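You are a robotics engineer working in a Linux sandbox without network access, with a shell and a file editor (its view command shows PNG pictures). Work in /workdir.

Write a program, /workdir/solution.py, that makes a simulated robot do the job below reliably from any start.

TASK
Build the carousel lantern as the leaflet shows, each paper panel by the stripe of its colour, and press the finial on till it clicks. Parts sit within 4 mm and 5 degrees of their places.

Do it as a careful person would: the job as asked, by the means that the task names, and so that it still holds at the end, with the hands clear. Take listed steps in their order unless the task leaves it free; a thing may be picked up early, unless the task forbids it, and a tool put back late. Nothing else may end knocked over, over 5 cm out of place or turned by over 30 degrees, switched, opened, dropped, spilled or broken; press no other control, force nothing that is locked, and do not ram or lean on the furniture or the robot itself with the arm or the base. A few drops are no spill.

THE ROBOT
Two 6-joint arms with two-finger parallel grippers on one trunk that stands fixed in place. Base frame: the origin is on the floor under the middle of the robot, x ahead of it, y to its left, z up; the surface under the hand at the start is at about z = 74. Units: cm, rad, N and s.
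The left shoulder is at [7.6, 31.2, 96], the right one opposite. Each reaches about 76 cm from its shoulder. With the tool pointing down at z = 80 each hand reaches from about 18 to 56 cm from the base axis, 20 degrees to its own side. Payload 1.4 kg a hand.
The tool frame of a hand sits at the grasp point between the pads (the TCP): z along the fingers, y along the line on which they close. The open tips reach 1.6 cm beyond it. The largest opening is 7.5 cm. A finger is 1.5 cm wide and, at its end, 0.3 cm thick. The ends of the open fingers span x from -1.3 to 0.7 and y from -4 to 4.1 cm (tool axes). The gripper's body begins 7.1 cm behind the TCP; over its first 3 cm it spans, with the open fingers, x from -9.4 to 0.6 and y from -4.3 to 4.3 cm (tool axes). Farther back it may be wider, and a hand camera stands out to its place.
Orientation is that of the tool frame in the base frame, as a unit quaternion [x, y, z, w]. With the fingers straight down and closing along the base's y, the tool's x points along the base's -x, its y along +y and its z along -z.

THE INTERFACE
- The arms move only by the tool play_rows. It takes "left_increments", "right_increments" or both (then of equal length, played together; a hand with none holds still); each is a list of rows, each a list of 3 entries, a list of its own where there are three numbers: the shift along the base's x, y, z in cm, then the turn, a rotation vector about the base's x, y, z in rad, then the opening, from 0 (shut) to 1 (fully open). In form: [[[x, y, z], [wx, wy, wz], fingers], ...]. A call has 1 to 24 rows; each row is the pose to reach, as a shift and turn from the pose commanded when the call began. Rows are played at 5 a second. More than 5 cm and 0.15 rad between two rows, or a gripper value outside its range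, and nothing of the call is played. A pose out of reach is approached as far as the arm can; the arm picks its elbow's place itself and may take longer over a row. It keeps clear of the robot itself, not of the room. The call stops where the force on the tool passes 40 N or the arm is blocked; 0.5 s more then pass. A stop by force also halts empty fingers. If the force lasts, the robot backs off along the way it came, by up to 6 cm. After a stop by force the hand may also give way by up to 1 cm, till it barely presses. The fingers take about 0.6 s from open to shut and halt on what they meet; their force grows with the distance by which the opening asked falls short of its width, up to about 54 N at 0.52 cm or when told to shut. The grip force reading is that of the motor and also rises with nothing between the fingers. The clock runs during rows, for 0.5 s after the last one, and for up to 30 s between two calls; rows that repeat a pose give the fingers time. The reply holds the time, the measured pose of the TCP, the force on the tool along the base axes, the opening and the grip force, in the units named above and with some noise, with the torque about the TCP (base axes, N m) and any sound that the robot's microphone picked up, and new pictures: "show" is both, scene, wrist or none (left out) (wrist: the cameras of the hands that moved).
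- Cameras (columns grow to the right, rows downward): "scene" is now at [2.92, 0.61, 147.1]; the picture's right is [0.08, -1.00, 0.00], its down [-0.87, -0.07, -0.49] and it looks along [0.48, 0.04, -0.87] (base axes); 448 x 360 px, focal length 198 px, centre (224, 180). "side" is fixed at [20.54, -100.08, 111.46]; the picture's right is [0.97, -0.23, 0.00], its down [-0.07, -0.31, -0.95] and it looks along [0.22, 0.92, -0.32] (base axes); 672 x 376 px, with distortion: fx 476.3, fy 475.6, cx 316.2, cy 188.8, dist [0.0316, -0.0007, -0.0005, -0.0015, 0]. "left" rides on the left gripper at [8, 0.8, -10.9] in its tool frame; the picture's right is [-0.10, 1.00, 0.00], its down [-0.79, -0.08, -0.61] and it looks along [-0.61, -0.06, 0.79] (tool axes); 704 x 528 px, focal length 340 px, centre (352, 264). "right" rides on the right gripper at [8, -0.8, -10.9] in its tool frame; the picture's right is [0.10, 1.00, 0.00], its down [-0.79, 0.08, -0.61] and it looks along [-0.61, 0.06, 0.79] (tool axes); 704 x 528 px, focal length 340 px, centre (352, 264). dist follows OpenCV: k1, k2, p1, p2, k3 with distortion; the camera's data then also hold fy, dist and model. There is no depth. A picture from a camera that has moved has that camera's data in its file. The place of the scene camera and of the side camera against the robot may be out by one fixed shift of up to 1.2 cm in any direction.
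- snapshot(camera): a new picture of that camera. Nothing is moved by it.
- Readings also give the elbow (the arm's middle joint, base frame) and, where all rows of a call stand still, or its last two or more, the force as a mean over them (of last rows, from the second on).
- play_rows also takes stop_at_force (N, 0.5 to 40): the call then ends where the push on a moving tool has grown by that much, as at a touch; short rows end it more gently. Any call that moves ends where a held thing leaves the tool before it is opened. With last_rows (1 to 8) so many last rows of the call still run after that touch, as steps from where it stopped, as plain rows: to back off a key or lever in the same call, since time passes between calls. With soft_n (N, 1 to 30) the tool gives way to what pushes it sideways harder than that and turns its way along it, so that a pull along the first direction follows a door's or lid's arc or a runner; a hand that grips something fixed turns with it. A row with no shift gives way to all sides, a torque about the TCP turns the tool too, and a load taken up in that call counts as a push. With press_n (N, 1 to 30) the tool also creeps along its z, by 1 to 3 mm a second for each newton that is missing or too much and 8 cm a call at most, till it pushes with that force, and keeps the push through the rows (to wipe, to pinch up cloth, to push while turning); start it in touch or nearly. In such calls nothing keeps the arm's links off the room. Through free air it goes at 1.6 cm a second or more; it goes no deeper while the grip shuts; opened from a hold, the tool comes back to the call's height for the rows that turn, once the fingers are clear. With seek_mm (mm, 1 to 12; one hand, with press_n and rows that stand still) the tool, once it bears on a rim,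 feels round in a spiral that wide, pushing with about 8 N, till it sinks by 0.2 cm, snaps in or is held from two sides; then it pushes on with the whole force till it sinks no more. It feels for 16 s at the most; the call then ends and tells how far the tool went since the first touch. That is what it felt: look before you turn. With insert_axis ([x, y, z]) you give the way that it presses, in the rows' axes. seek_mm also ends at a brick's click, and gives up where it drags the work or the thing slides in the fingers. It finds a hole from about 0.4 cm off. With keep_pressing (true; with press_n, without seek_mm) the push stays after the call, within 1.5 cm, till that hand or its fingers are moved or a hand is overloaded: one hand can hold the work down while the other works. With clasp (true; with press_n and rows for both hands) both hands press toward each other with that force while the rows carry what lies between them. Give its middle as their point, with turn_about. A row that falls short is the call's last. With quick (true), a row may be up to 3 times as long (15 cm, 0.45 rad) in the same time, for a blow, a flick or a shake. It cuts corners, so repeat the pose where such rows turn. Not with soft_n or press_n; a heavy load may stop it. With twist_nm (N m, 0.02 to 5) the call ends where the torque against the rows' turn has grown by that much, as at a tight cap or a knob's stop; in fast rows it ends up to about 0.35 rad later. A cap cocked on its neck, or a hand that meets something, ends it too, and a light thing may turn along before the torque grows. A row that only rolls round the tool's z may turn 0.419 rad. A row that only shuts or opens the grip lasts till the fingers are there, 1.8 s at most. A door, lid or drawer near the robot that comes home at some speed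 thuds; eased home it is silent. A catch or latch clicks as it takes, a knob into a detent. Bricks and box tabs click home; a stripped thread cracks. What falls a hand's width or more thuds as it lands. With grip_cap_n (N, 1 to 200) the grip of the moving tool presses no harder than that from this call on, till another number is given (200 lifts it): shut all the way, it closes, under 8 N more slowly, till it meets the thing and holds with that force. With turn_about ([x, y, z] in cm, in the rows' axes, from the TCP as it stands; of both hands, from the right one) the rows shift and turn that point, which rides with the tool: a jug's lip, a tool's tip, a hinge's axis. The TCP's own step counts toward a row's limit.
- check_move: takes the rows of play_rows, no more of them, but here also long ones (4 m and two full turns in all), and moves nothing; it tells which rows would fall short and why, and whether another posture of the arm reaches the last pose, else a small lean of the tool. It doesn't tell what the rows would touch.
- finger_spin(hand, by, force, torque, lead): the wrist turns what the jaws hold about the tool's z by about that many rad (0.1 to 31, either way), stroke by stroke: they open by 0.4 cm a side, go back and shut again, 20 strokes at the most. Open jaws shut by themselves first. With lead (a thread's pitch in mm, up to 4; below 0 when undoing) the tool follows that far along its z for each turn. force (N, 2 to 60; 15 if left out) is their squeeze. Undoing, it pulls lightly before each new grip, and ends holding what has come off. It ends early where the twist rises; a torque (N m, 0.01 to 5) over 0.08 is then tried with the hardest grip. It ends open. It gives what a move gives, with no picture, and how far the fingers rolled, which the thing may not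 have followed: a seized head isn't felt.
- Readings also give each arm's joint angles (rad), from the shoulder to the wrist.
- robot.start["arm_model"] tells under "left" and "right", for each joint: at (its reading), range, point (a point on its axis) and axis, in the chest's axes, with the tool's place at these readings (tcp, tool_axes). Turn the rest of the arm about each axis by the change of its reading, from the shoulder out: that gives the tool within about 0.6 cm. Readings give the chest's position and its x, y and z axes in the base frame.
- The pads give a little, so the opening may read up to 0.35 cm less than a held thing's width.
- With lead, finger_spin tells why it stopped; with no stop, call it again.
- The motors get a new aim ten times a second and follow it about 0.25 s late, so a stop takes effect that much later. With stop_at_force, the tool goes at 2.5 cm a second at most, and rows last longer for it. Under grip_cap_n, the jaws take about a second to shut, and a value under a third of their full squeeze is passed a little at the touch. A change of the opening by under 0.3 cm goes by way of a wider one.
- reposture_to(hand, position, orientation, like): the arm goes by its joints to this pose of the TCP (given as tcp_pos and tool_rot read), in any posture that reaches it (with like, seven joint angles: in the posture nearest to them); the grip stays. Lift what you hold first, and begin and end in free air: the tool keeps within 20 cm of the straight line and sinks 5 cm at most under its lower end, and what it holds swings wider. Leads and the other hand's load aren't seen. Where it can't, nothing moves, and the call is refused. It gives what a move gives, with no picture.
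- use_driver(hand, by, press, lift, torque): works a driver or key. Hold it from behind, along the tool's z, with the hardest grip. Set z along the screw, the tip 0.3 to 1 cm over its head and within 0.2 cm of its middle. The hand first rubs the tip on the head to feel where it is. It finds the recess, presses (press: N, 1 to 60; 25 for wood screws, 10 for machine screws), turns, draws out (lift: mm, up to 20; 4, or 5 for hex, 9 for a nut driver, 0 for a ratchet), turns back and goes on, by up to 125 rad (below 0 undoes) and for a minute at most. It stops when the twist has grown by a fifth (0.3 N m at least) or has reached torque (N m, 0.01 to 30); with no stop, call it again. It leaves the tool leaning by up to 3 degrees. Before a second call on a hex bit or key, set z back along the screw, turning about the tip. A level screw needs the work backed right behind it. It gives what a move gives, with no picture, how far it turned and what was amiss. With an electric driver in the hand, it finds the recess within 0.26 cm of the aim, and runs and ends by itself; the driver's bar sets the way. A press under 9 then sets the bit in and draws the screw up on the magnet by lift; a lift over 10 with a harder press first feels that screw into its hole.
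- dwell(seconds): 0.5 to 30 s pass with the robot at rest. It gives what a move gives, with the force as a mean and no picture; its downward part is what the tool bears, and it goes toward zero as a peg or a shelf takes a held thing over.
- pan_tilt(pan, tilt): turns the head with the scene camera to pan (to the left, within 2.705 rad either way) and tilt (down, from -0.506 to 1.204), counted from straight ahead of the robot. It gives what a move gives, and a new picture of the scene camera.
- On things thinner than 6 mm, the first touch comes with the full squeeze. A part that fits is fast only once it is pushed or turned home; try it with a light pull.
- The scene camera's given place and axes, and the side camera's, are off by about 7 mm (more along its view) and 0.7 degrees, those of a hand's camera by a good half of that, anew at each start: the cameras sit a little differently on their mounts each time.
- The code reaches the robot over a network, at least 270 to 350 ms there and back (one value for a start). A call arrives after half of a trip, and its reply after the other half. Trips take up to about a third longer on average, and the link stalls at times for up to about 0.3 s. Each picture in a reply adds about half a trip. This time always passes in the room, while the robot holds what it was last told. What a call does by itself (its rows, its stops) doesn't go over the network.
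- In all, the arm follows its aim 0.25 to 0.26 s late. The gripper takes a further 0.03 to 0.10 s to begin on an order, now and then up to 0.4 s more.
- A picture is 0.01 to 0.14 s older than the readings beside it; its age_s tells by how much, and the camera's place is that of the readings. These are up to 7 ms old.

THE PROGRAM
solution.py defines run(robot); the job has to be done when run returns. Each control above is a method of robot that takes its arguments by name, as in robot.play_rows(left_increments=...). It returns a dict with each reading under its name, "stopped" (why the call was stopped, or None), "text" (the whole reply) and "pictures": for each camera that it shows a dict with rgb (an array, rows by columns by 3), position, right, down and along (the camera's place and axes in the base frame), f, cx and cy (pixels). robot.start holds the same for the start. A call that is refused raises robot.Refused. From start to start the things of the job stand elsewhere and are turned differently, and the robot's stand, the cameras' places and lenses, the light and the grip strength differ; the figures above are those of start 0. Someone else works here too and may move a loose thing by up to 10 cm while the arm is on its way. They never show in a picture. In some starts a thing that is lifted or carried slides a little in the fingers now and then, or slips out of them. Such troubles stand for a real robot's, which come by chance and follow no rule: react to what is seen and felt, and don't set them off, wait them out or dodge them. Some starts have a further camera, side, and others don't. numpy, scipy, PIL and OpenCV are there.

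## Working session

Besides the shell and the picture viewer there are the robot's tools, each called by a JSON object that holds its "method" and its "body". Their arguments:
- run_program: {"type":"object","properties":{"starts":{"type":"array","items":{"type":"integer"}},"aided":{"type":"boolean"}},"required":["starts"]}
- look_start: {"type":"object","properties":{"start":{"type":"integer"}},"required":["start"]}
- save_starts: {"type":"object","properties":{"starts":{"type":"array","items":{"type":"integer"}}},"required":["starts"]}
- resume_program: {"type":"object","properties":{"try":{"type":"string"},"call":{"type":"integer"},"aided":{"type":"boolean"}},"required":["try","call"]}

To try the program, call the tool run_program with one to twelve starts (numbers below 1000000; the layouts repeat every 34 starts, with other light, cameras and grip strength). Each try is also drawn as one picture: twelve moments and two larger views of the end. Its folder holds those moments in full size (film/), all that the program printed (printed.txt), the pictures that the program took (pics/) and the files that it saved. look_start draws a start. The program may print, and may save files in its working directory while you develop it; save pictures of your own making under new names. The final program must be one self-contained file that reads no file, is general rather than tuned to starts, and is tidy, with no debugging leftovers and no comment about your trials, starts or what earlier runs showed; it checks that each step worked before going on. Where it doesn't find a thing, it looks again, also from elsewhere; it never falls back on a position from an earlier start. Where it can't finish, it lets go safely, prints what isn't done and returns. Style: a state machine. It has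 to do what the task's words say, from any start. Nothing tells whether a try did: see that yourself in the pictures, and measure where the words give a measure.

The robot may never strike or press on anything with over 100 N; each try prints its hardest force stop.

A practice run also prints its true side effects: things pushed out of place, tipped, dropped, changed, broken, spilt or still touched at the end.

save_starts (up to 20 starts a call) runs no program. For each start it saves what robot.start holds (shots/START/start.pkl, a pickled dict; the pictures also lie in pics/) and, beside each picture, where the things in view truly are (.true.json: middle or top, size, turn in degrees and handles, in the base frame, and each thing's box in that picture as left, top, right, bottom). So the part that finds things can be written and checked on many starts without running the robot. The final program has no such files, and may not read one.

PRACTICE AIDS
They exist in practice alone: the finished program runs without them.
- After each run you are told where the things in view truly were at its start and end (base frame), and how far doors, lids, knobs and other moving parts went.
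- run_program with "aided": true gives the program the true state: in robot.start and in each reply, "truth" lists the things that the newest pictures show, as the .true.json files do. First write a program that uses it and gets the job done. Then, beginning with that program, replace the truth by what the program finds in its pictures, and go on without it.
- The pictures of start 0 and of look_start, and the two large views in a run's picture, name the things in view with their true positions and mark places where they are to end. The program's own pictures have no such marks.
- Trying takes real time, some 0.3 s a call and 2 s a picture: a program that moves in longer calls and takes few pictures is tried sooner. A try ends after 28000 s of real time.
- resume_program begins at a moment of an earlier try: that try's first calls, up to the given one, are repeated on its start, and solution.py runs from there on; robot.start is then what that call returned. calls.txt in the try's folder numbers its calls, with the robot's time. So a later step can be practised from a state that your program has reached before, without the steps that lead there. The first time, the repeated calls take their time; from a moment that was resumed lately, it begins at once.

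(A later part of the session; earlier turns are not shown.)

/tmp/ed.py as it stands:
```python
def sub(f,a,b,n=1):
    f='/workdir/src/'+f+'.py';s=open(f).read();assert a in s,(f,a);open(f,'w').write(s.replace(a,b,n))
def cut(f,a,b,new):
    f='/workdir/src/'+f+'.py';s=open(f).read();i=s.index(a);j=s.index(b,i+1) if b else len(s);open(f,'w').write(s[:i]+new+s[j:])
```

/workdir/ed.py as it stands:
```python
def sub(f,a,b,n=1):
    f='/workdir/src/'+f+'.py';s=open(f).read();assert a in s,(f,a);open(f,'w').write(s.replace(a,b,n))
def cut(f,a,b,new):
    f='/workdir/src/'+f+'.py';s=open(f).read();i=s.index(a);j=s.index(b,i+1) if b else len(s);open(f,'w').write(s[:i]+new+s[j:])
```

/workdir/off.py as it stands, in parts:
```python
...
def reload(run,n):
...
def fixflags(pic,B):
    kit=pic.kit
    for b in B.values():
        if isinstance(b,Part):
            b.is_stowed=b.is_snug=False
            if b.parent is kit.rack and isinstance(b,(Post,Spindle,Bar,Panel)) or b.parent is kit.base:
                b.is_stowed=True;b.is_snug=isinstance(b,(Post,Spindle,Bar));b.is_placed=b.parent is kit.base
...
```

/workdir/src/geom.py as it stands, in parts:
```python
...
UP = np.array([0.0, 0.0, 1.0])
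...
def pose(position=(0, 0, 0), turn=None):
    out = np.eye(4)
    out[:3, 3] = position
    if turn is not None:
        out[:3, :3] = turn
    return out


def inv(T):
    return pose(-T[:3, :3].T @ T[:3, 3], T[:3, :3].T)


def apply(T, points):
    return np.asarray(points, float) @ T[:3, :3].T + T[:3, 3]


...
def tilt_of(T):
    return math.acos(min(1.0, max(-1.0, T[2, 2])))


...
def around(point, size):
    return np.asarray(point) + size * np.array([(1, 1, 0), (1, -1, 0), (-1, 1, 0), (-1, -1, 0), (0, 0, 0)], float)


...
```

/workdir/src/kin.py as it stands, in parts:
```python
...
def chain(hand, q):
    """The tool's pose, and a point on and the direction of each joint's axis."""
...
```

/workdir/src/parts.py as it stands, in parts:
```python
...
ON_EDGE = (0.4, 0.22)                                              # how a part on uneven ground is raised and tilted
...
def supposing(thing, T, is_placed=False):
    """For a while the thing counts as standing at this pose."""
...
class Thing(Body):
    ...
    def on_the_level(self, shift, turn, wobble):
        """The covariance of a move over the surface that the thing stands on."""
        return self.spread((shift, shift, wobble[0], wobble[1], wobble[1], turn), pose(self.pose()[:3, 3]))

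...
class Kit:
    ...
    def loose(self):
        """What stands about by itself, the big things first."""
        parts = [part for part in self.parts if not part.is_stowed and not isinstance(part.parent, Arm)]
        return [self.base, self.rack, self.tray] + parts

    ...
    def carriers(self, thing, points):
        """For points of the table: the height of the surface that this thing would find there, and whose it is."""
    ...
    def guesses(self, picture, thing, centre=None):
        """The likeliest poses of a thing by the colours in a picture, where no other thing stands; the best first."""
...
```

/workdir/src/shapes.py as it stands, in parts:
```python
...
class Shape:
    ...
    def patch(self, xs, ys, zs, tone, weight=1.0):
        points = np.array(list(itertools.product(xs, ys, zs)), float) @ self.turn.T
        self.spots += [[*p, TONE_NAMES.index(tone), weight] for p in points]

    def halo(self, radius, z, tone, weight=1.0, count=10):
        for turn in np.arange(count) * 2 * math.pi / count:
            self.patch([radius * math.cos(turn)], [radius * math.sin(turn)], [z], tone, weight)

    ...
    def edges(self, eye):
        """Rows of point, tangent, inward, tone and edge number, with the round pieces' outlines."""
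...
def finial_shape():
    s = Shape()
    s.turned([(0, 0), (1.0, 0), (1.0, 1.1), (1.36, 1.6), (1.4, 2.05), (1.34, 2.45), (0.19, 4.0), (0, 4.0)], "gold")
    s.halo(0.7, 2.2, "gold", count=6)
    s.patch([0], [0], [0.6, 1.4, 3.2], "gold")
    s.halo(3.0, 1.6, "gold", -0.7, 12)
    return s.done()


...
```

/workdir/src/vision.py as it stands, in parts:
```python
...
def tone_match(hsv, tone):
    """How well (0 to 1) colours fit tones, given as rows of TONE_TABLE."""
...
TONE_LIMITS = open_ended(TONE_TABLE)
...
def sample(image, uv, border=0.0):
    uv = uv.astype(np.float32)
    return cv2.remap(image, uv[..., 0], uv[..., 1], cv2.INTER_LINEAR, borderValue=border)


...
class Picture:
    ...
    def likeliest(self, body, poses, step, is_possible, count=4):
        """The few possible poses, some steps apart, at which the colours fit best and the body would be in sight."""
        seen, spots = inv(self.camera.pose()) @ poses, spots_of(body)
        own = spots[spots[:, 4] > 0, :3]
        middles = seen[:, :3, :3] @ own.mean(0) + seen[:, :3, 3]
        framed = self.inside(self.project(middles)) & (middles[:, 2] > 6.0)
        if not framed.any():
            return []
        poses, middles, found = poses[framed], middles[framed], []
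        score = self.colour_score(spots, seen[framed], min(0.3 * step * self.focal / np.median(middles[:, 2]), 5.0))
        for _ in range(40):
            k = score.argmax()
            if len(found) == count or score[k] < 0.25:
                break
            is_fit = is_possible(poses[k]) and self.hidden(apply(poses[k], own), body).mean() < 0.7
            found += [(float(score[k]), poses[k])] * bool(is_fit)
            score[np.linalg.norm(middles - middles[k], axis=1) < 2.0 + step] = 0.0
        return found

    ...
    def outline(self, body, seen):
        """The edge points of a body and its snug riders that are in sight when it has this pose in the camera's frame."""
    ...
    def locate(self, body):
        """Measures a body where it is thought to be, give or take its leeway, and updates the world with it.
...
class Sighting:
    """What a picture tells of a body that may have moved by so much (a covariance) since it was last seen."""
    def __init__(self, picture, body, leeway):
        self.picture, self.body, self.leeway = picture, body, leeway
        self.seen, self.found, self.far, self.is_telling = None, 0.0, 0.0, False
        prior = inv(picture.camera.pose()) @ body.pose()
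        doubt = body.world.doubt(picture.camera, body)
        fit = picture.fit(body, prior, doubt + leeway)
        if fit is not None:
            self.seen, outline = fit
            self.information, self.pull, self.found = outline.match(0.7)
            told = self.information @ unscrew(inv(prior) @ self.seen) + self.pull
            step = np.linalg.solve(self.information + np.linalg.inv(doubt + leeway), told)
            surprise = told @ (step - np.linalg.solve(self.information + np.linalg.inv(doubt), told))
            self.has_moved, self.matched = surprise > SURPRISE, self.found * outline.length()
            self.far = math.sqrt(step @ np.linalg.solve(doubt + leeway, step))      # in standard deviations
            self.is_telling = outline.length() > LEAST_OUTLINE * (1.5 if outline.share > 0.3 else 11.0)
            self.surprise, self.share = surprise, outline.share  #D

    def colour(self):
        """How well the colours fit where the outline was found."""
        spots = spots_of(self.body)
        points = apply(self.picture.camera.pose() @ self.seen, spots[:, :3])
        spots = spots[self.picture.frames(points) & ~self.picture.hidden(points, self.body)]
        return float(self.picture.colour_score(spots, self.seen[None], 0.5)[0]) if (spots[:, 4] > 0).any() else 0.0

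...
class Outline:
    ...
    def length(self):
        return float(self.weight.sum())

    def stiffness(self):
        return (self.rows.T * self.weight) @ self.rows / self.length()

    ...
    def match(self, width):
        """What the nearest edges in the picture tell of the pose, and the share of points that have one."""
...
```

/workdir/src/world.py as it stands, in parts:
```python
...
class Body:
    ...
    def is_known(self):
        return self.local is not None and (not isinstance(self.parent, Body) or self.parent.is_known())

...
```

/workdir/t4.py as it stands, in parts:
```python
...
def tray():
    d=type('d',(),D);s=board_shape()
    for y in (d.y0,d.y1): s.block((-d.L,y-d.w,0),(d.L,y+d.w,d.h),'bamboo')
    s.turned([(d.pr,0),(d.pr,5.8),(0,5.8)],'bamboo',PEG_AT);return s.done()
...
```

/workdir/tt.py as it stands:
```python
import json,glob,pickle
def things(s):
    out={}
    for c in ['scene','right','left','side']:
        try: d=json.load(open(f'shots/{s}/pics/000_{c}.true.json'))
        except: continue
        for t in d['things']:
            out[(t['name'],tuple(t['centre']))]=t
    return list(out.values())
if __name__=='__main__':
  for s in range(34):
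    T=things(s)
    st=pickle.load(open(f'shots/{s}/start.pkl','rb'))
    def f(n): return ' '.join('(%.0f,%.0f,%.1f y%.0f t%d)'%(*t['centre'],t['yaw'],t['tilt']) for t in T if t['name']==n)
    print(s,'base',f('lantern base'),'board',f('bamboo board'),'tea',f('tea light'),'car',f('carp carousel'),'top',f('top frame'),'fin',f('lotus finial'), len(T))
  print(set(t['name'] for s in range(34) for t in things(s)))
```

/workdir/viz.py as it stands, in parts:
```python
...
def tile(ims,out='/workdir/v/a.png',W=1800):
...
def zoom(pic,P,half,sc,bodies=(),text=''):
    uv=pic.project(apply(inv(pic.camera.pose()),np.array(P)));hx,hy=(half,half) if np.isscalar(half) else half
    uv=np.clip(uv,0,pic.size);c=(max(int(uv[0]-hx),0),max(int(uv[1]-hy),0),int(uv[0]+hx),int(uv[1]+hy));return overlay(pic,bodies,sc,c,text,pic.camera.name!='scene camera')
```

View /workdir/v/a.png

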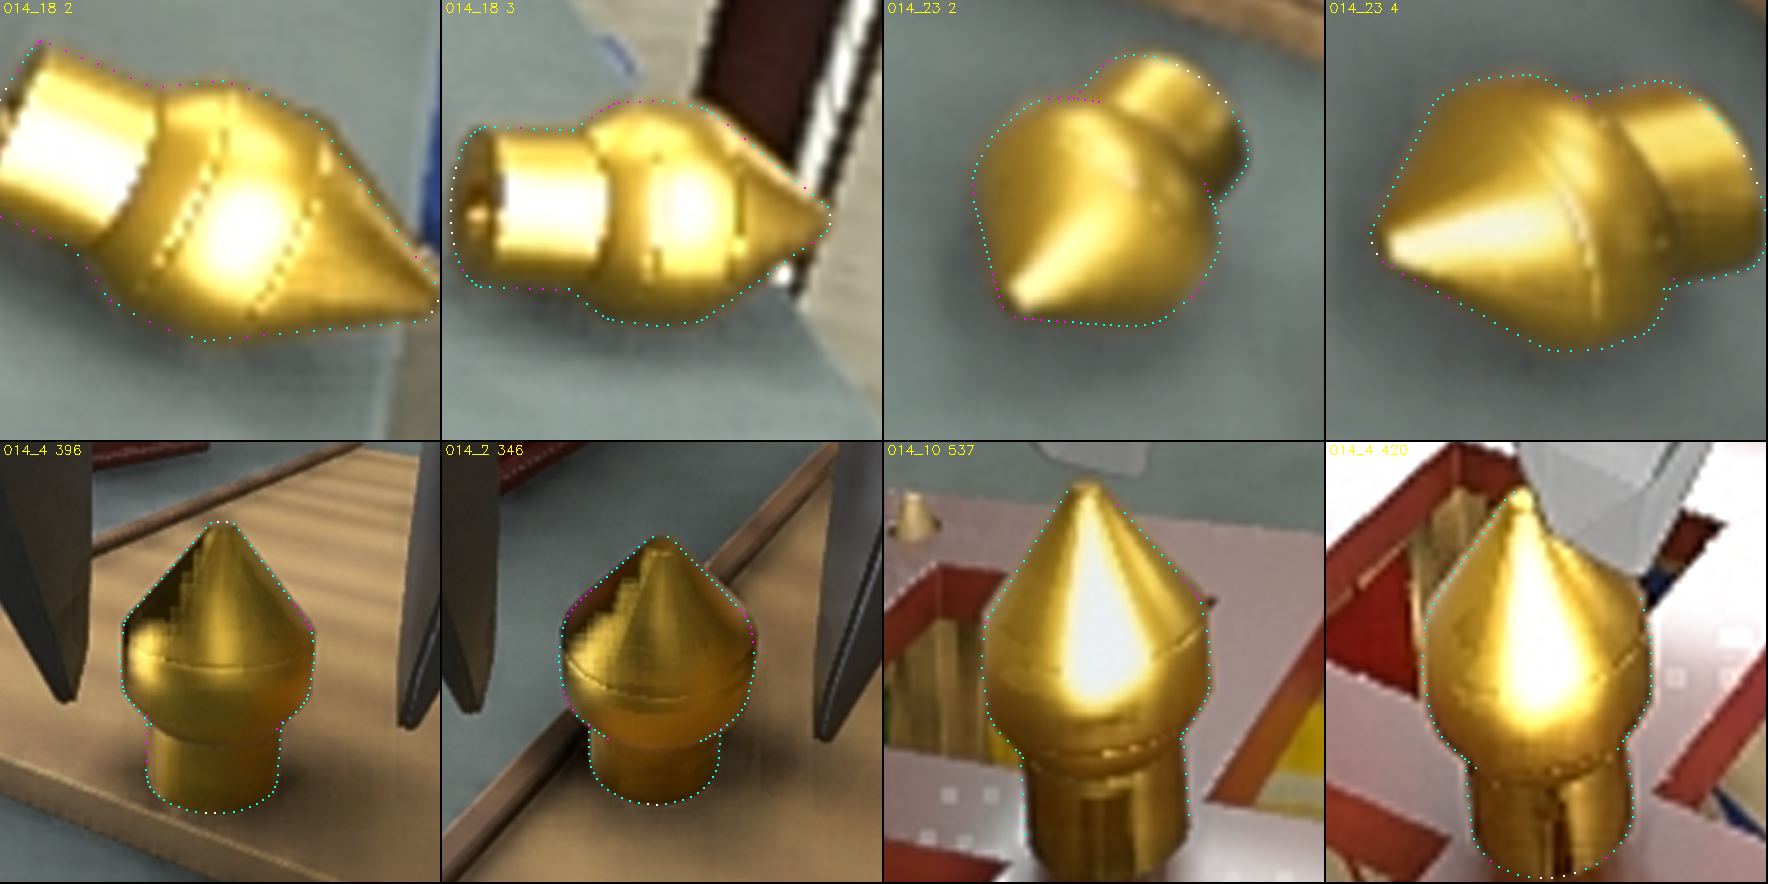

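```bash
cd /workdir; export OMP_NUM_THREADS=1 OPENBLAS_NUM_THREADS=1; cat > /tmp/e4.py <<'EOF'
exec(open('/workdir/ed.py').read())
sub('vision','''            self.seen, outline = fit
            self.information, self.pull, self.found = outline.match(0.7)
''','''            self.seen, outline = fit
            self.outline = outline
            self.information, self.pull, self.found = outline.match(0.7)
''')
sub('vision','''    def stiffness(self):''','''    def stands_out(self):
        """The share of the outline that has its tone on the inner side alone."""
        tones = TONE_LIMITS[self.edges[:, 9].astype(int)]
        inner, outer = (tone_match(sample(self.picture.hsv, np.rint(self.uv + by * self.normal)[None])[0], tones)
                        for by in (2.5, -3.0))
        return float(self.weight @ (inner * (1 - outer))) / self.length()

    def stiffness(self):''')
EOF
python /tmp/e4.py
cat > t31.py <<'EOF'
exec(open('off.py').read())
import tt
log=lambda *a:None
for s in map(int,sys.argv[1:]):
  t=[t for t in tt.things(s) if 'finial' in t['name']][0];c=np.array(t['centre'])
  for n in range(2,14):
    pic,B=reload(f'014_{s}',n)
    if pic.camera.name=='scene camera': continue
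    fixflags(pic,B);f=B['finial'];f.local=None;f.parent=None;kit=pic.kit
    for k in kit.loose():
        if k.is_known(): pic.locate(k)
    R=[]
    for T in itertools.chain(*map(f.lookalikes,kit.guesses(pic,f))):
        heights,_=kit.carriers(f,around(T[:3,3],1.7));wob=np.maximum(f.wobble,ON_EDGE) if np.ptp(heights)>.1 else f.wobble
        with supposing(f,T): S=Sighting(pic,f,f.on_the_level(f.step,.12,wob))
        if S.found>.4:
            W=pic.camera.pose()@S.seen;R.append((S.found,S.outline.stands_out(),S.colour(),np.linalg.norm((apply(W,2*UP)-c)[:2]),np.degrees(tilt_of(W)),np.degrees(math.atan2(W[1,2],W[0,2])),S.outline.length()))
    R.sort(key=lambda r:-r[0]-r[1])
    near=[r for r in R if r[3]<3][:2];far=[r for r in R if r[3]>=3][:1]
    if R: print(s,n,'tilt',t['tilt'],'NEAR',*['[f%.2f s%.2f c%.2f d%.1f t%.0f h%.0f l%.0f]'%r for r in near],'FAR',*['[f%.2f s%.2f c%.2f d%.0f t%.0f h%.0f l%.0f]'%r for r in far],flush=True)
EOF
(python t31.py 0 1 2 3 4 18 > /tmp/a.txt 2>&1 &  python t31.py 5 7 10 12 14 23 > /tmp/b.txt 2>&1; wait); cat /tmp/a.txt /tmp/b.txt
```

```text
0 3 tilt 0 NEAR [f0.93 s0.85 c0.52 d0.7 t0 h151 l99] [f0.72 s0.87 c0.53 d1.5 t90 h-112 l101] FAR
0 10 tilt 0 NEAR [f0.93 s0.92 c0.54 d0.5 t0 h67 l131] [f0.77 s0.77 c0.66 d0.7 t90 h86 l131] FAR
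1 2 tilt 0 NEAR [f0.85 s0.79 c0.47 d1.7 t90 h-73 l67] [f0.89 s0.69 c0.40 d1.5 t0 h21 l66] FAR
1 3 tilt 0 NEAR [f0.75 s0.69 c0.44 d1.5 t90 h-94 l64] [f0.66 s0.61 c0.36 d1.6 t90 h104 l57] FAR
1 4 tilt 0 NEAR [f0.85 s0.76 c0.55 d1.7 t90 h-62 l97] [f0.53 s0.41 c0.53 d1.8 t90 h-24 l108] FAR
1 8 tilt 0 NEAR FAR [f0.56 s0.24 c0.00 d71 t93 h-125 l54]
2 2 tilt 0 NEAR [f0.85 s0.87 c0.41 d0.3 t90 h-86 l84] [f0.90 s0.78 c0.50 d0.6 t3 h98 l89] FAR
2 3 tilt 0 NEAR [f0.52 s0.46 c0.00 d1.5 t91 h42 l48] [f0.47 s0.28 c0.01 d2.6 t90 h7 l51] FAR
2 4 tilt 0 NEAR [f0.70 s0.51 c0.62 d0.5 t21 h161 l132] [f0.57 s0.55 c0.64 d0.4 t105 h-89 l134] FAR
3 2 tilt 0 NEAR [f0.86 s0.83 c0.33 d1.2 t2 h-99 l55] [f0.89 s0.79 c0.55 d0.6 t73 h-73 l63] FAR [f0.54 s0.39 c0.43 d20 t90 h-174 l52]
3 3 tilt 0 NEAR [f0.89 s0.85 c0.48 d1.5 t89 h93 l56] [f0.93 s0.74 c0.52 d0.5 t2 h-128 l70] FAR
3 4 tilt 0 NEAR [f0.90 s0.87 c0.41 d0.8 t1 h124 l100] [f0.91 s0.85 c0.56 d0.6 t71 h-71 l106] FAR
3 7 tilt 0 NEAR FAR [f0.72 s0.67 c0.60 d22 t90 h151 l105]
4 2 tilt 0 NEAR [f0.90 s0.81 c0.44 d1.5 t69 h-83 l87] [f0.84 s0.82 c0.44 d1.4 t74 h-87 l84] FAR
4 3 tilt 0 NEAR FAR [f0.48 s0.40 c0.34 d17 t0 h4 l54]
4 4 tilt 0 NEAR [f0.61 s0.43 c0.25 d1.0 t86 h39 l107] [f0.60 s0.39 c0.64 d1.5 t90 h119 l145] FAR
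4 10 tilt 0 NEAR [f0.53 s0.65 c0.95 d1.5 t92 h67 l158] [f0.52 s0.50 c0.82 d0.8 t7 h113 l159] FAR [f0.46 s0.36 c0.97 d3 t112 h37 l109]
18 2 tilt 90 NEAR [f0.49 s0.55 c0.15 d1.8 t90 h-171 l126] [f0.45 s0.45 c0.29 d2.3 t90 h99 l120] FAR [f0.51 s0.54 c0.44 d15 t0 h17 l68]
18 3 tilt 90 NEAR [f0.72 s0.85 c0.23 d1.6 t90 h180 l100] [f0.73 s0.82 c0.22 d1.6 t90 h-176 l97] FAR [f0.49 s0.38 c0.11 d3 t90 h80 l93]
18 12 tilt 90 NEAR [f0.84 s0.76 c0.23 d2.2 t92 h-173 l77] [f0.66 s0.57 c0.17 d2.6 t82 h161 l77] FAR [f0.44 s0.27 c-0.03 d3 t114 h-144 l48]
5 2 tilt 0 NEAR [f0.83 s0.94 c0.41 d1.5 t90 h-99 l102] [f0.88 s0.86 c0.54 d1.1 t0 h166 l91] FAR [f0.54 s0.67 c0.67 d28 t90 h123 l55]
5 3 tilt 0 NEAR [f0.87 s0.82 c0.39 d1.1 t0 h162 l77] [f0.76 s0.89 c0.48 d2.2 t90 h-112 l80] FAR
7 2 tilt 0 NEAR [f0.90 s0.83 c0.40 d1.8 t90 h73 l67] [f0.92 s0.81 c0.34 d1.4 t0 h-7 l72] FAR [f0.79 s0.64 c0.30 d13 t90 h99 l49]
7 3 tilt 0 NEAR [f0.94 s0.84 c0.55 d1.5 t0 h132 l109] [f0.68 s0.54 c0.67 d1.5 t90 h-59 l126] FAR
10 2 tilt 0 NEAR [f0.74 s0.85 c0.50 d1.5 t90 h-94 l105] [f0.73 s0.74 c0.48 d1.5 t90 h-72 l108] FAR
10 3 tilt 0 NEAR [f0.91 s0.87 c0.40 d1.3 t0 h-168 l90] [f0.73 s0.93 c0.50 d2.0 t90 h-110 l92] FAR
10 4 tilt 0 NEAR [f0.63 s0.62 c0.55 d1.1 t0 h-123 l159] [f0.46 s0.65 c0.57 d1.1 t90 h-64 l166] FAR
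12 2 tilt 0 NEAR FAR [f0.53 s0.51 c0.67 d17 t90 h18 l47]
12 3 tilt 0 NEAR [f0.84 s0.71 c0.39 d0.9 t90 h94 l59] [f0.90 s0.63 c0.40 d1.5 t60 h-87 l73] FAR
12 4 tilt 0 NEAR [f0.96 s0.72 c0.52 d1.0 t1 h140 l107] [f0.80 s0.72 c0.54 d0.5 t79 h-63 l104] FAR
14 2 tilt 0 NEAR [f0.87 s0.72 c0.52 d1.4 t0 h178 l86] [f0.78 s0.70 c0.38 d1.3 t78 h-93 l102] FAR
14 3 tilt 0 NEAR [f0.87 s0.69 c0.34 d1.3 t0 h57 l78] [f0.80 s0.76 c0.50 d0.7 t90 h-105 l76] FAR [f0.70 s0.71 c0.93 d19 t90 h-127 l48]
14 10 tilt 0 NEAR [f0.86 s0.70 c0.33 d0.7 t0 h155 l75] [f0.73 s0.76 c0.44 d0.9 t90 h-99 l73] FAR [f0.42 s0.33 c0.32 d4 t90 h90 l66]
14 13 tilt 0 NEAR [f0.88 s0.69 c0.38 d0.8 t0 h150 l83] [f0.74 s0.74 c0.54 d1.8 t68 h-104 l90] FAR
23 2 tilt 90 NEAR [f0.70 s0.76 c0.57 d1.2 t90 h82 l108] [f0.47 s0.57 c0.45 d1.5 t0 h54 l89] FAR
23 3 tilt 90 NEAR [f0.52 s0.48 c0.48 d1.0 t90 h83 l92] [f0.48 s0.47 c0.66 d1.4 t0 h5 l88] FAR
23 4 tilt 90 NEAR [f0.81 s0.80 c0.52 d0.6 t90 h81 l159] FAR
23 11 tilt 90 NEAR [f0.49 s0.35 c0.84 d0.5 t90 h79 l192] FAR
23 12 tilt 90 NEAR [f0.50 s0.46 c0.88 d0.6 t90 h87 l109] [f0.45 s0.48 c0.99 d0.7 t90 h76 l113] FAR
```

```bash
cd /workdir; export OMP_NUM_THREADS=1 OPENBLAS_NUM_THREADS=1; cat > t32.py <<'EOF'
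exec(open('off.py').read())
import tt
log=lambda *a:None
ims=[]
for s,n in [(23,11),(23,12),(23,3),(18,2),(4,10),(10,4),(4,4),(2,4),(1,4),(1,3)]:
    t=[t for t in tt.things(s) if 'finial' in t['name']][0];c=np.array(t['centre'])
    pic,B=reload(f'014_{s}',n);fixflags(pic,B);f=B['finial'];f.local=None;f.parent=None;kit=pic.kit
    for k in kit.loose():
        if k.is_known(): pic.locate(k)
    R=[]
    for T in itertools.chain(*map(f.lookalikes,kit.guesses(pic,f))):
        if abs(np.degrees(tilt_of(T))-t['tilt'])>45: continue
        heights,_=kit.carriers(f,around(T[:3,3],1.7));wob=np.maximum(f.wobble,ON_EDGE) if np.ptp(heights)>.1 else f.wobble
        with supposing(f,T): S=Sighting(pic,f,f.on_the_level(f.step,.12,wob))
        if S.seen is not None: R.append((S.found+S.outline.stands_out(),pic.camera.pose()@S.seen,T,S.found))
    R=[r for r in R if np.linalg.norm((apply(r[1],2*UP)-c)[:2])<3]
    if R:
        sc,W,T,fo=max(R,key=lambda r:r[0]);f.local=W;c=apply(W,2*UP);print(s,n,t['centre'],t['tilt'],T[:3,3],W[:3,3],kit.tray.is_known())
    d=np.linalg.norm(apply(inv(pic.camera.pose()),c));half=int(pic.focal*3.4/d);ims.append(zoom(pic,c,half,175/half,[f] if R else [],f'{s} {n} '+('%.2f %.2f'%(fo,sc-fo) if R else '')))
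tile(ims,W=1800)
EOF
python t32.py
```

```text
23 11 [29.6, -13.1, 75.4] 90 [ 28.073 -12.827  75.4  ] [ 27.691 -12.456  75.399] True
23 12 [29.6, -13.1, 75.4] 90 [ 28.2 -15.8  75.4] [ 28.456 -14.357  75.394] True
23 3 [29.6, -13.1, 75.4] 90 [ 28.906 -14.318  75.4  ] [ 28.62  -14.719  75.4  ] True
18 2 [28.3, -25.6, 75.4] 90 [ 30.618 -23.267  75.4  ] [ 31.145 -23.737  75.399] True
4 10 [34.0, -27.5, 76.8] 0 [ 34.6 -26.2  74.8] [ 34.903 -26.797  74.532] True
10 4 [32.6, -22.5, 76.0] 0 [ 33. -23.  74.] [ 30.461 -21.707  73.994] True
2 4 [30.6, -19.7, 76.8] 0 [ 31.4 -19.   74.8] [ 31.57  -19.524  74.994] True
```

View /workdir/v/a.png

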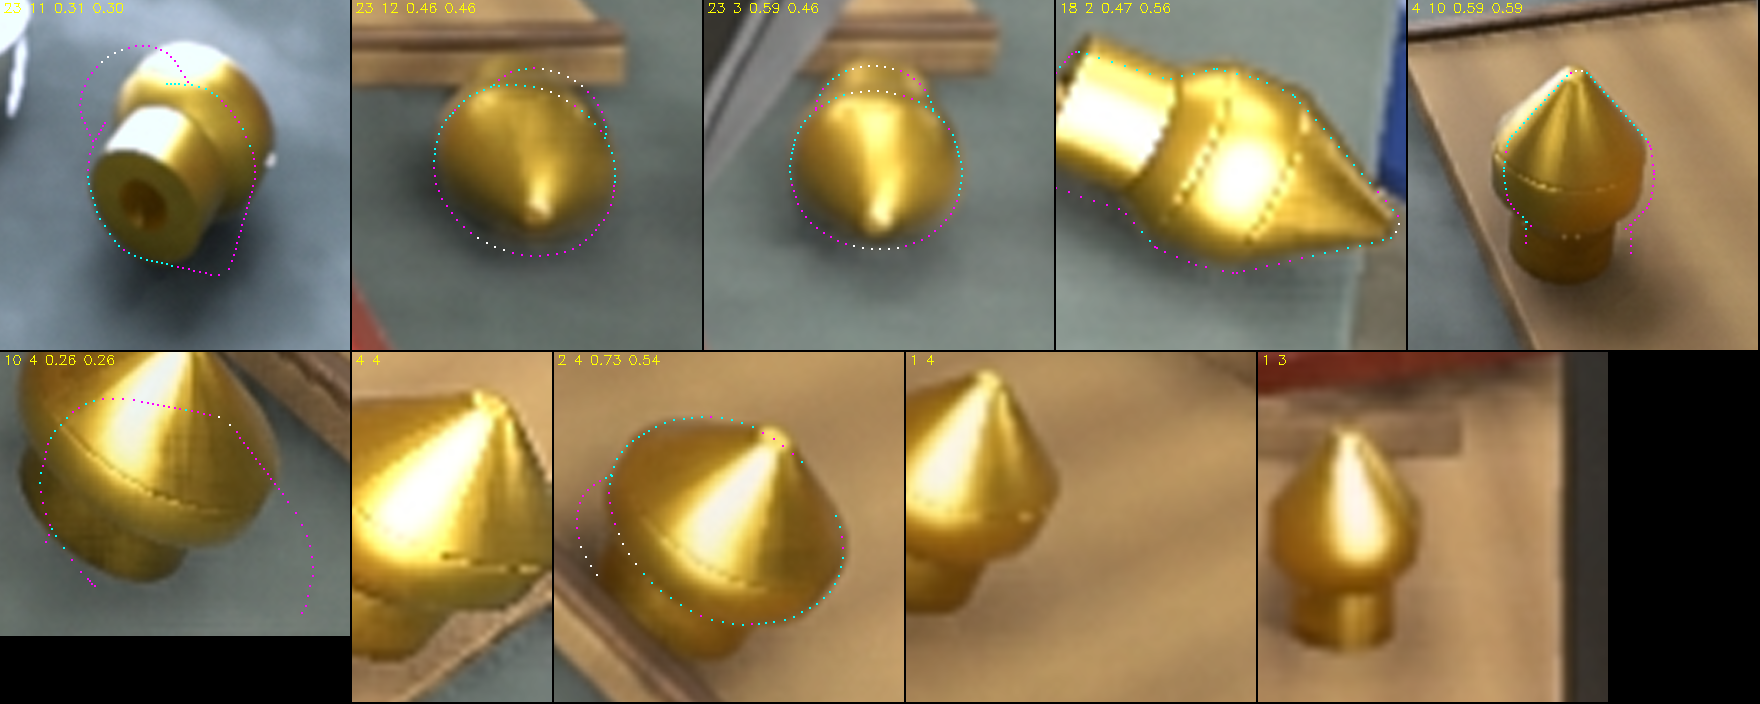

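```bash
cd /workdir; export OMP_NUM_THREADS=1 OPENBLAS_NUM_THREADS=1; cat > /tmp/e5.py <<'EOF'
exec(open('/workdir/ed.py').read())
sub('shapes','''    s.halo(0.7, 2.2, "gold", count=6)
    s.patch([0], [0], [0.6, 1.4, 3.2], "gold")
    s.halo(3.0, 1.6, "gold", -0.7, 12)
''','''    for radius, z, count in ((0.85, 0.2, 9), (0.85, 0.9, 6), (1.2, 1.7, 9), (1.15, 2.4, 9), (0.6, 3.1, 6), (0.1, 3.75, 3)):
        s.halo(radius, z, "gold", count=count)
    for radius, z in ((2.4, 0.2), (2.6, 2.0), (1.9, 3.8)):
        s.halo(radius, z, "gold", -0.8, 8)
''')
sub('vision','''            score[np.linalg.norm(middles - middles[k], axis=1) < 2.0 + step] = 0.0''','''            score[np.linalg.norm(middles - middles[k], axis=1) < 2.0 * is_fit + 1.1 * step] = 0.0''')
sub('vision','for _ in range(40):\n            k = score','for _ in range(60):\n            k = score')
EOF
python /tmp/e5.py; (python t31.py 0 1 2 3 4 18 > /tmp/a.txt 2>&1 &  python t31.py 5 7 10 12 14 23 > /tmp/b.txt 2>&1; wait); cat /tmp/a.txt /tmp/b.txt | sed 's/ c-\?[0-9.]*//g'; python t32.py >/dev/null
```

```text
0 2 tilt 0 NEAR [f0.88 s0.69 d0.6 t0 h36 l101] [f0.43 s0.61 d0.8 t90 h-93 l125] FAR [f0.62 s0.44 d20 t90 h-37 l53]
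0 3 tilt 0 NEAR [f0.96 s0.86 d0.7 t0 h160 l99] [f0.67 s0.91 d1.4 t90 h-111 l101] FAR
0 4 tilt 0 NEAR [f0.75 s0.51 d0.6 t0 h78 l147] [f0.49 s0.43 d0.6 t90 h81 l159] FAR
0 10 tilt 0 NEAR [f0.86 s0.89 d0.5 t0 h-3 l117] [f0.64 s0.78 d1.3 t90 h90 l125] FAR
1 2 tilt 0 NEAR [f0.85 s0.80 d1.7 t90 h-73 l67] [f0.89 s0.70 d1.5 t0 h150 l66] FAR
1 3 tilt 0 NEAR [f0.81 s0.71 d1.6 t90 h95 l59] [f0.89 s0.60 d1.9 t0 h156 l64] FAR
1 4 tilt 0 NEAR [f0.83 s0.78 d1.8 t90 h-62 l96] [f0.93 s0.67 d1.7 t0 h-180 l90] FAR
2 2 tilt 0 NEAR [f0.88 s0.81 d0.5 t1 h126 l80] [f0.81 s0.80 d0.4 t83 h-85 l93] FAR [f0.64 s0.56 d16 t90 h120 l48]
2 4 tilt 0 NEAR [f0.85 s0.57 d0.6 t22 h138 l119] [f0.64 s0.70 d0.5 t94 h-65 l137] FAR
3 2 tilt 0 NEAR [f0.90 s0.83 d1.0 t82 h109 l48] [f0.89 s0.79 d0.6 t2 h134 l65] FAR [f0.40 s0.14 d21 t90 h-159 l48]
3 3 tilt 0 NEAR [f0.90 s0.84 d2.0 t89 h89 l54] [f0.93 s0.78 d0.7 t2 h128 l66] FAR
3 4 tilt 0 NEAR [f0.93 s0.86 d0.6 t6 h109 l98] [f0.85 s0.79 d1.1 t79 h108 l82] FAR
3 7 tilt 0 NEAR FAR [f0.77 s0.51 d21 t90 h80 l54]
4 2 tilt 0 NEAR [f0.95 s0.83 d1.4 t3 h73 l69] [f0.88 s0.82 d1.1 t70 h-84 l85] FAR
4 3 tilt 0 NEAR FAR [f0.46 s0.40 d17 t0 h14 l54]
4 4 tilt 0 NEAR [f0.95 s0.75 d1.6 t2 h94 l113] [f0.79 s0.77 d1.1 t73 h-74 l111] FAR
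4 10 tilt 0 NEAR [f0.58 s0.52 d2.4 t125 h82 l116] [f0.61 s0.47 d2.7 t134 h-23 l65] FAR [f0.63 s0.50 d3 t133 h58 l105]
18 2 tilt 90 NEAR [f0.49 s0.57 d1.8 t90 h-172 l126] [f0.45 s0.43 d0.7 t90 h-110 l108] FAR [f0.56 s0.52 d16 t90 h97 l70]
18 3 tilt 90 NEAR [f0.72 s0.83 d1.6 t90 h-179 l99] [f0.59 s0.74 d1.6 t90 h-165 l99] FAR
18 12 tilt 90 NEAR [f0.84 s0.71 d1.2 t90 h-179 l71] [f0.62 s0.60 d1.2 t90 h-159 l73] FAR
5 2 tilt 0 NEAR [f0.89 s0.87 d1.1 t0 h172 l91] [f0.56 s0.79 d1.6 t90 h-110 l106] FAR [f0.55 s0.59 d28 t90 h117 l56]
5 3 tilt 0 NEAR [f0.85 s0.91 d1.8 t90 h68 l68] [f0.87 s0.83 d1.1 t0 h150 l79] FAR
7 2 tilt 0 NEAR [f0.92 s0.83 d1.4 t0 h151 l75] [f0.88 s0.86 d1.7 t90 h71 l67] FAR
7 3 tilt 0 NEAR [f0.95 s0.84 d1.6 t0 h137 l112] [f0.63 s0.80 d1.6 t90 h-79 l125] FAR
10 2 tilt 0 NEAR [f0.92 s0.87 d1.3 t0 h-110 l90] [f0.72 s0.85 d1.5 t90 h-93 l105] FAR
10 3 tilt 0 NEAR [f0.91 s0.86 d1.3 t0 h166 l90] [f0.72 s0.94 d2.1 t90 h-110 l93] FAR [f0.45 s0.41 d25 t0 h-19 l51]
10 4 tilt 0 NEAR [f0.61 s0.77 d1.1 t0 h112 l173] [f0.51 s0.62 d1.1 t90 h-70 l155] FAR
10 11 tilt 0 NEAR [f0.66 s0.46 d1.2 t0 h-37 l160] FAR
10 12 tilt 0 NEAR [f0.58 s0.57 d0.9 t0 h165 l242] [f0.47 s0.39 d0.2 t90 h-5 l273] FAR
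10 13 tilt 0 NEAR [f0.54 s0.48 d0.6 t0 h-148 l301] FAR
12 2 tilt 0 NEAR FAR [f0.60 s0.45 d17 t90 h19 l46]
12 3 tilt 0 NEAR [f0.89 s0.67 d0.7 t0 h177 l64] [f0.77 s0.61 d1.1 t90 h84 l60] FAR
12 4 tilt 0 NEAR [f0.93 s0.71 d0.6 t0 h109 l90] [f0.80 s0.82 d0.2 t90 h-62 l92] FAR
14 2 tilt 0 NEAR [f0.82 s0.80 d1.2 t90 h-91 l91] [f0.85 s0.73 d1.4 t0 h175 l84] FAR
14 3 tilt 0 NEAR [f0.87 s0.69 d1.4 t0 h153 l77] [f0.78 s0.75 d0.8 t90 h-104 l79] FAR [f0.44 s0.40 d18 t0 h-168 l52]
14 10 tilt 0 NEAR [f0.86 s0.70 d0.7 t0 h145 l75] [f0.73 s0.74 d0.7 t90 h-100 l74] FAR
14 13 tilt 0 NEAR [f0.89 s0.68 d0.8 t0 h149 l83] [f0.78 s0.70 d0.6 t83 h71 l72] FAR
23 2 tilt 90 NEAR [f0.67 s0.76 d1.2 t90 h82 l109] [f0.51 s0.59 d1.6 t0 h78 l90] FAR
23 3 tilt 90 NEAR [f0.62 s0.48 d0.8 t90 h78 l93] [f0.59 s0.48 d0.9 t90 h101 l100] FAR
23 4 tilt 90 NEAR [f0.83 s0.80 d0.6 t90 h81 l159] [f0.59 s0.70 d0.8 t0 h-82 l123] FAR
23 12 tilt 90 NEAR [f0.54 s0.51 d0.6 t90 h87 l104] [f0.48 s0.50 d0.7 t90 h76 l113] FAR
```

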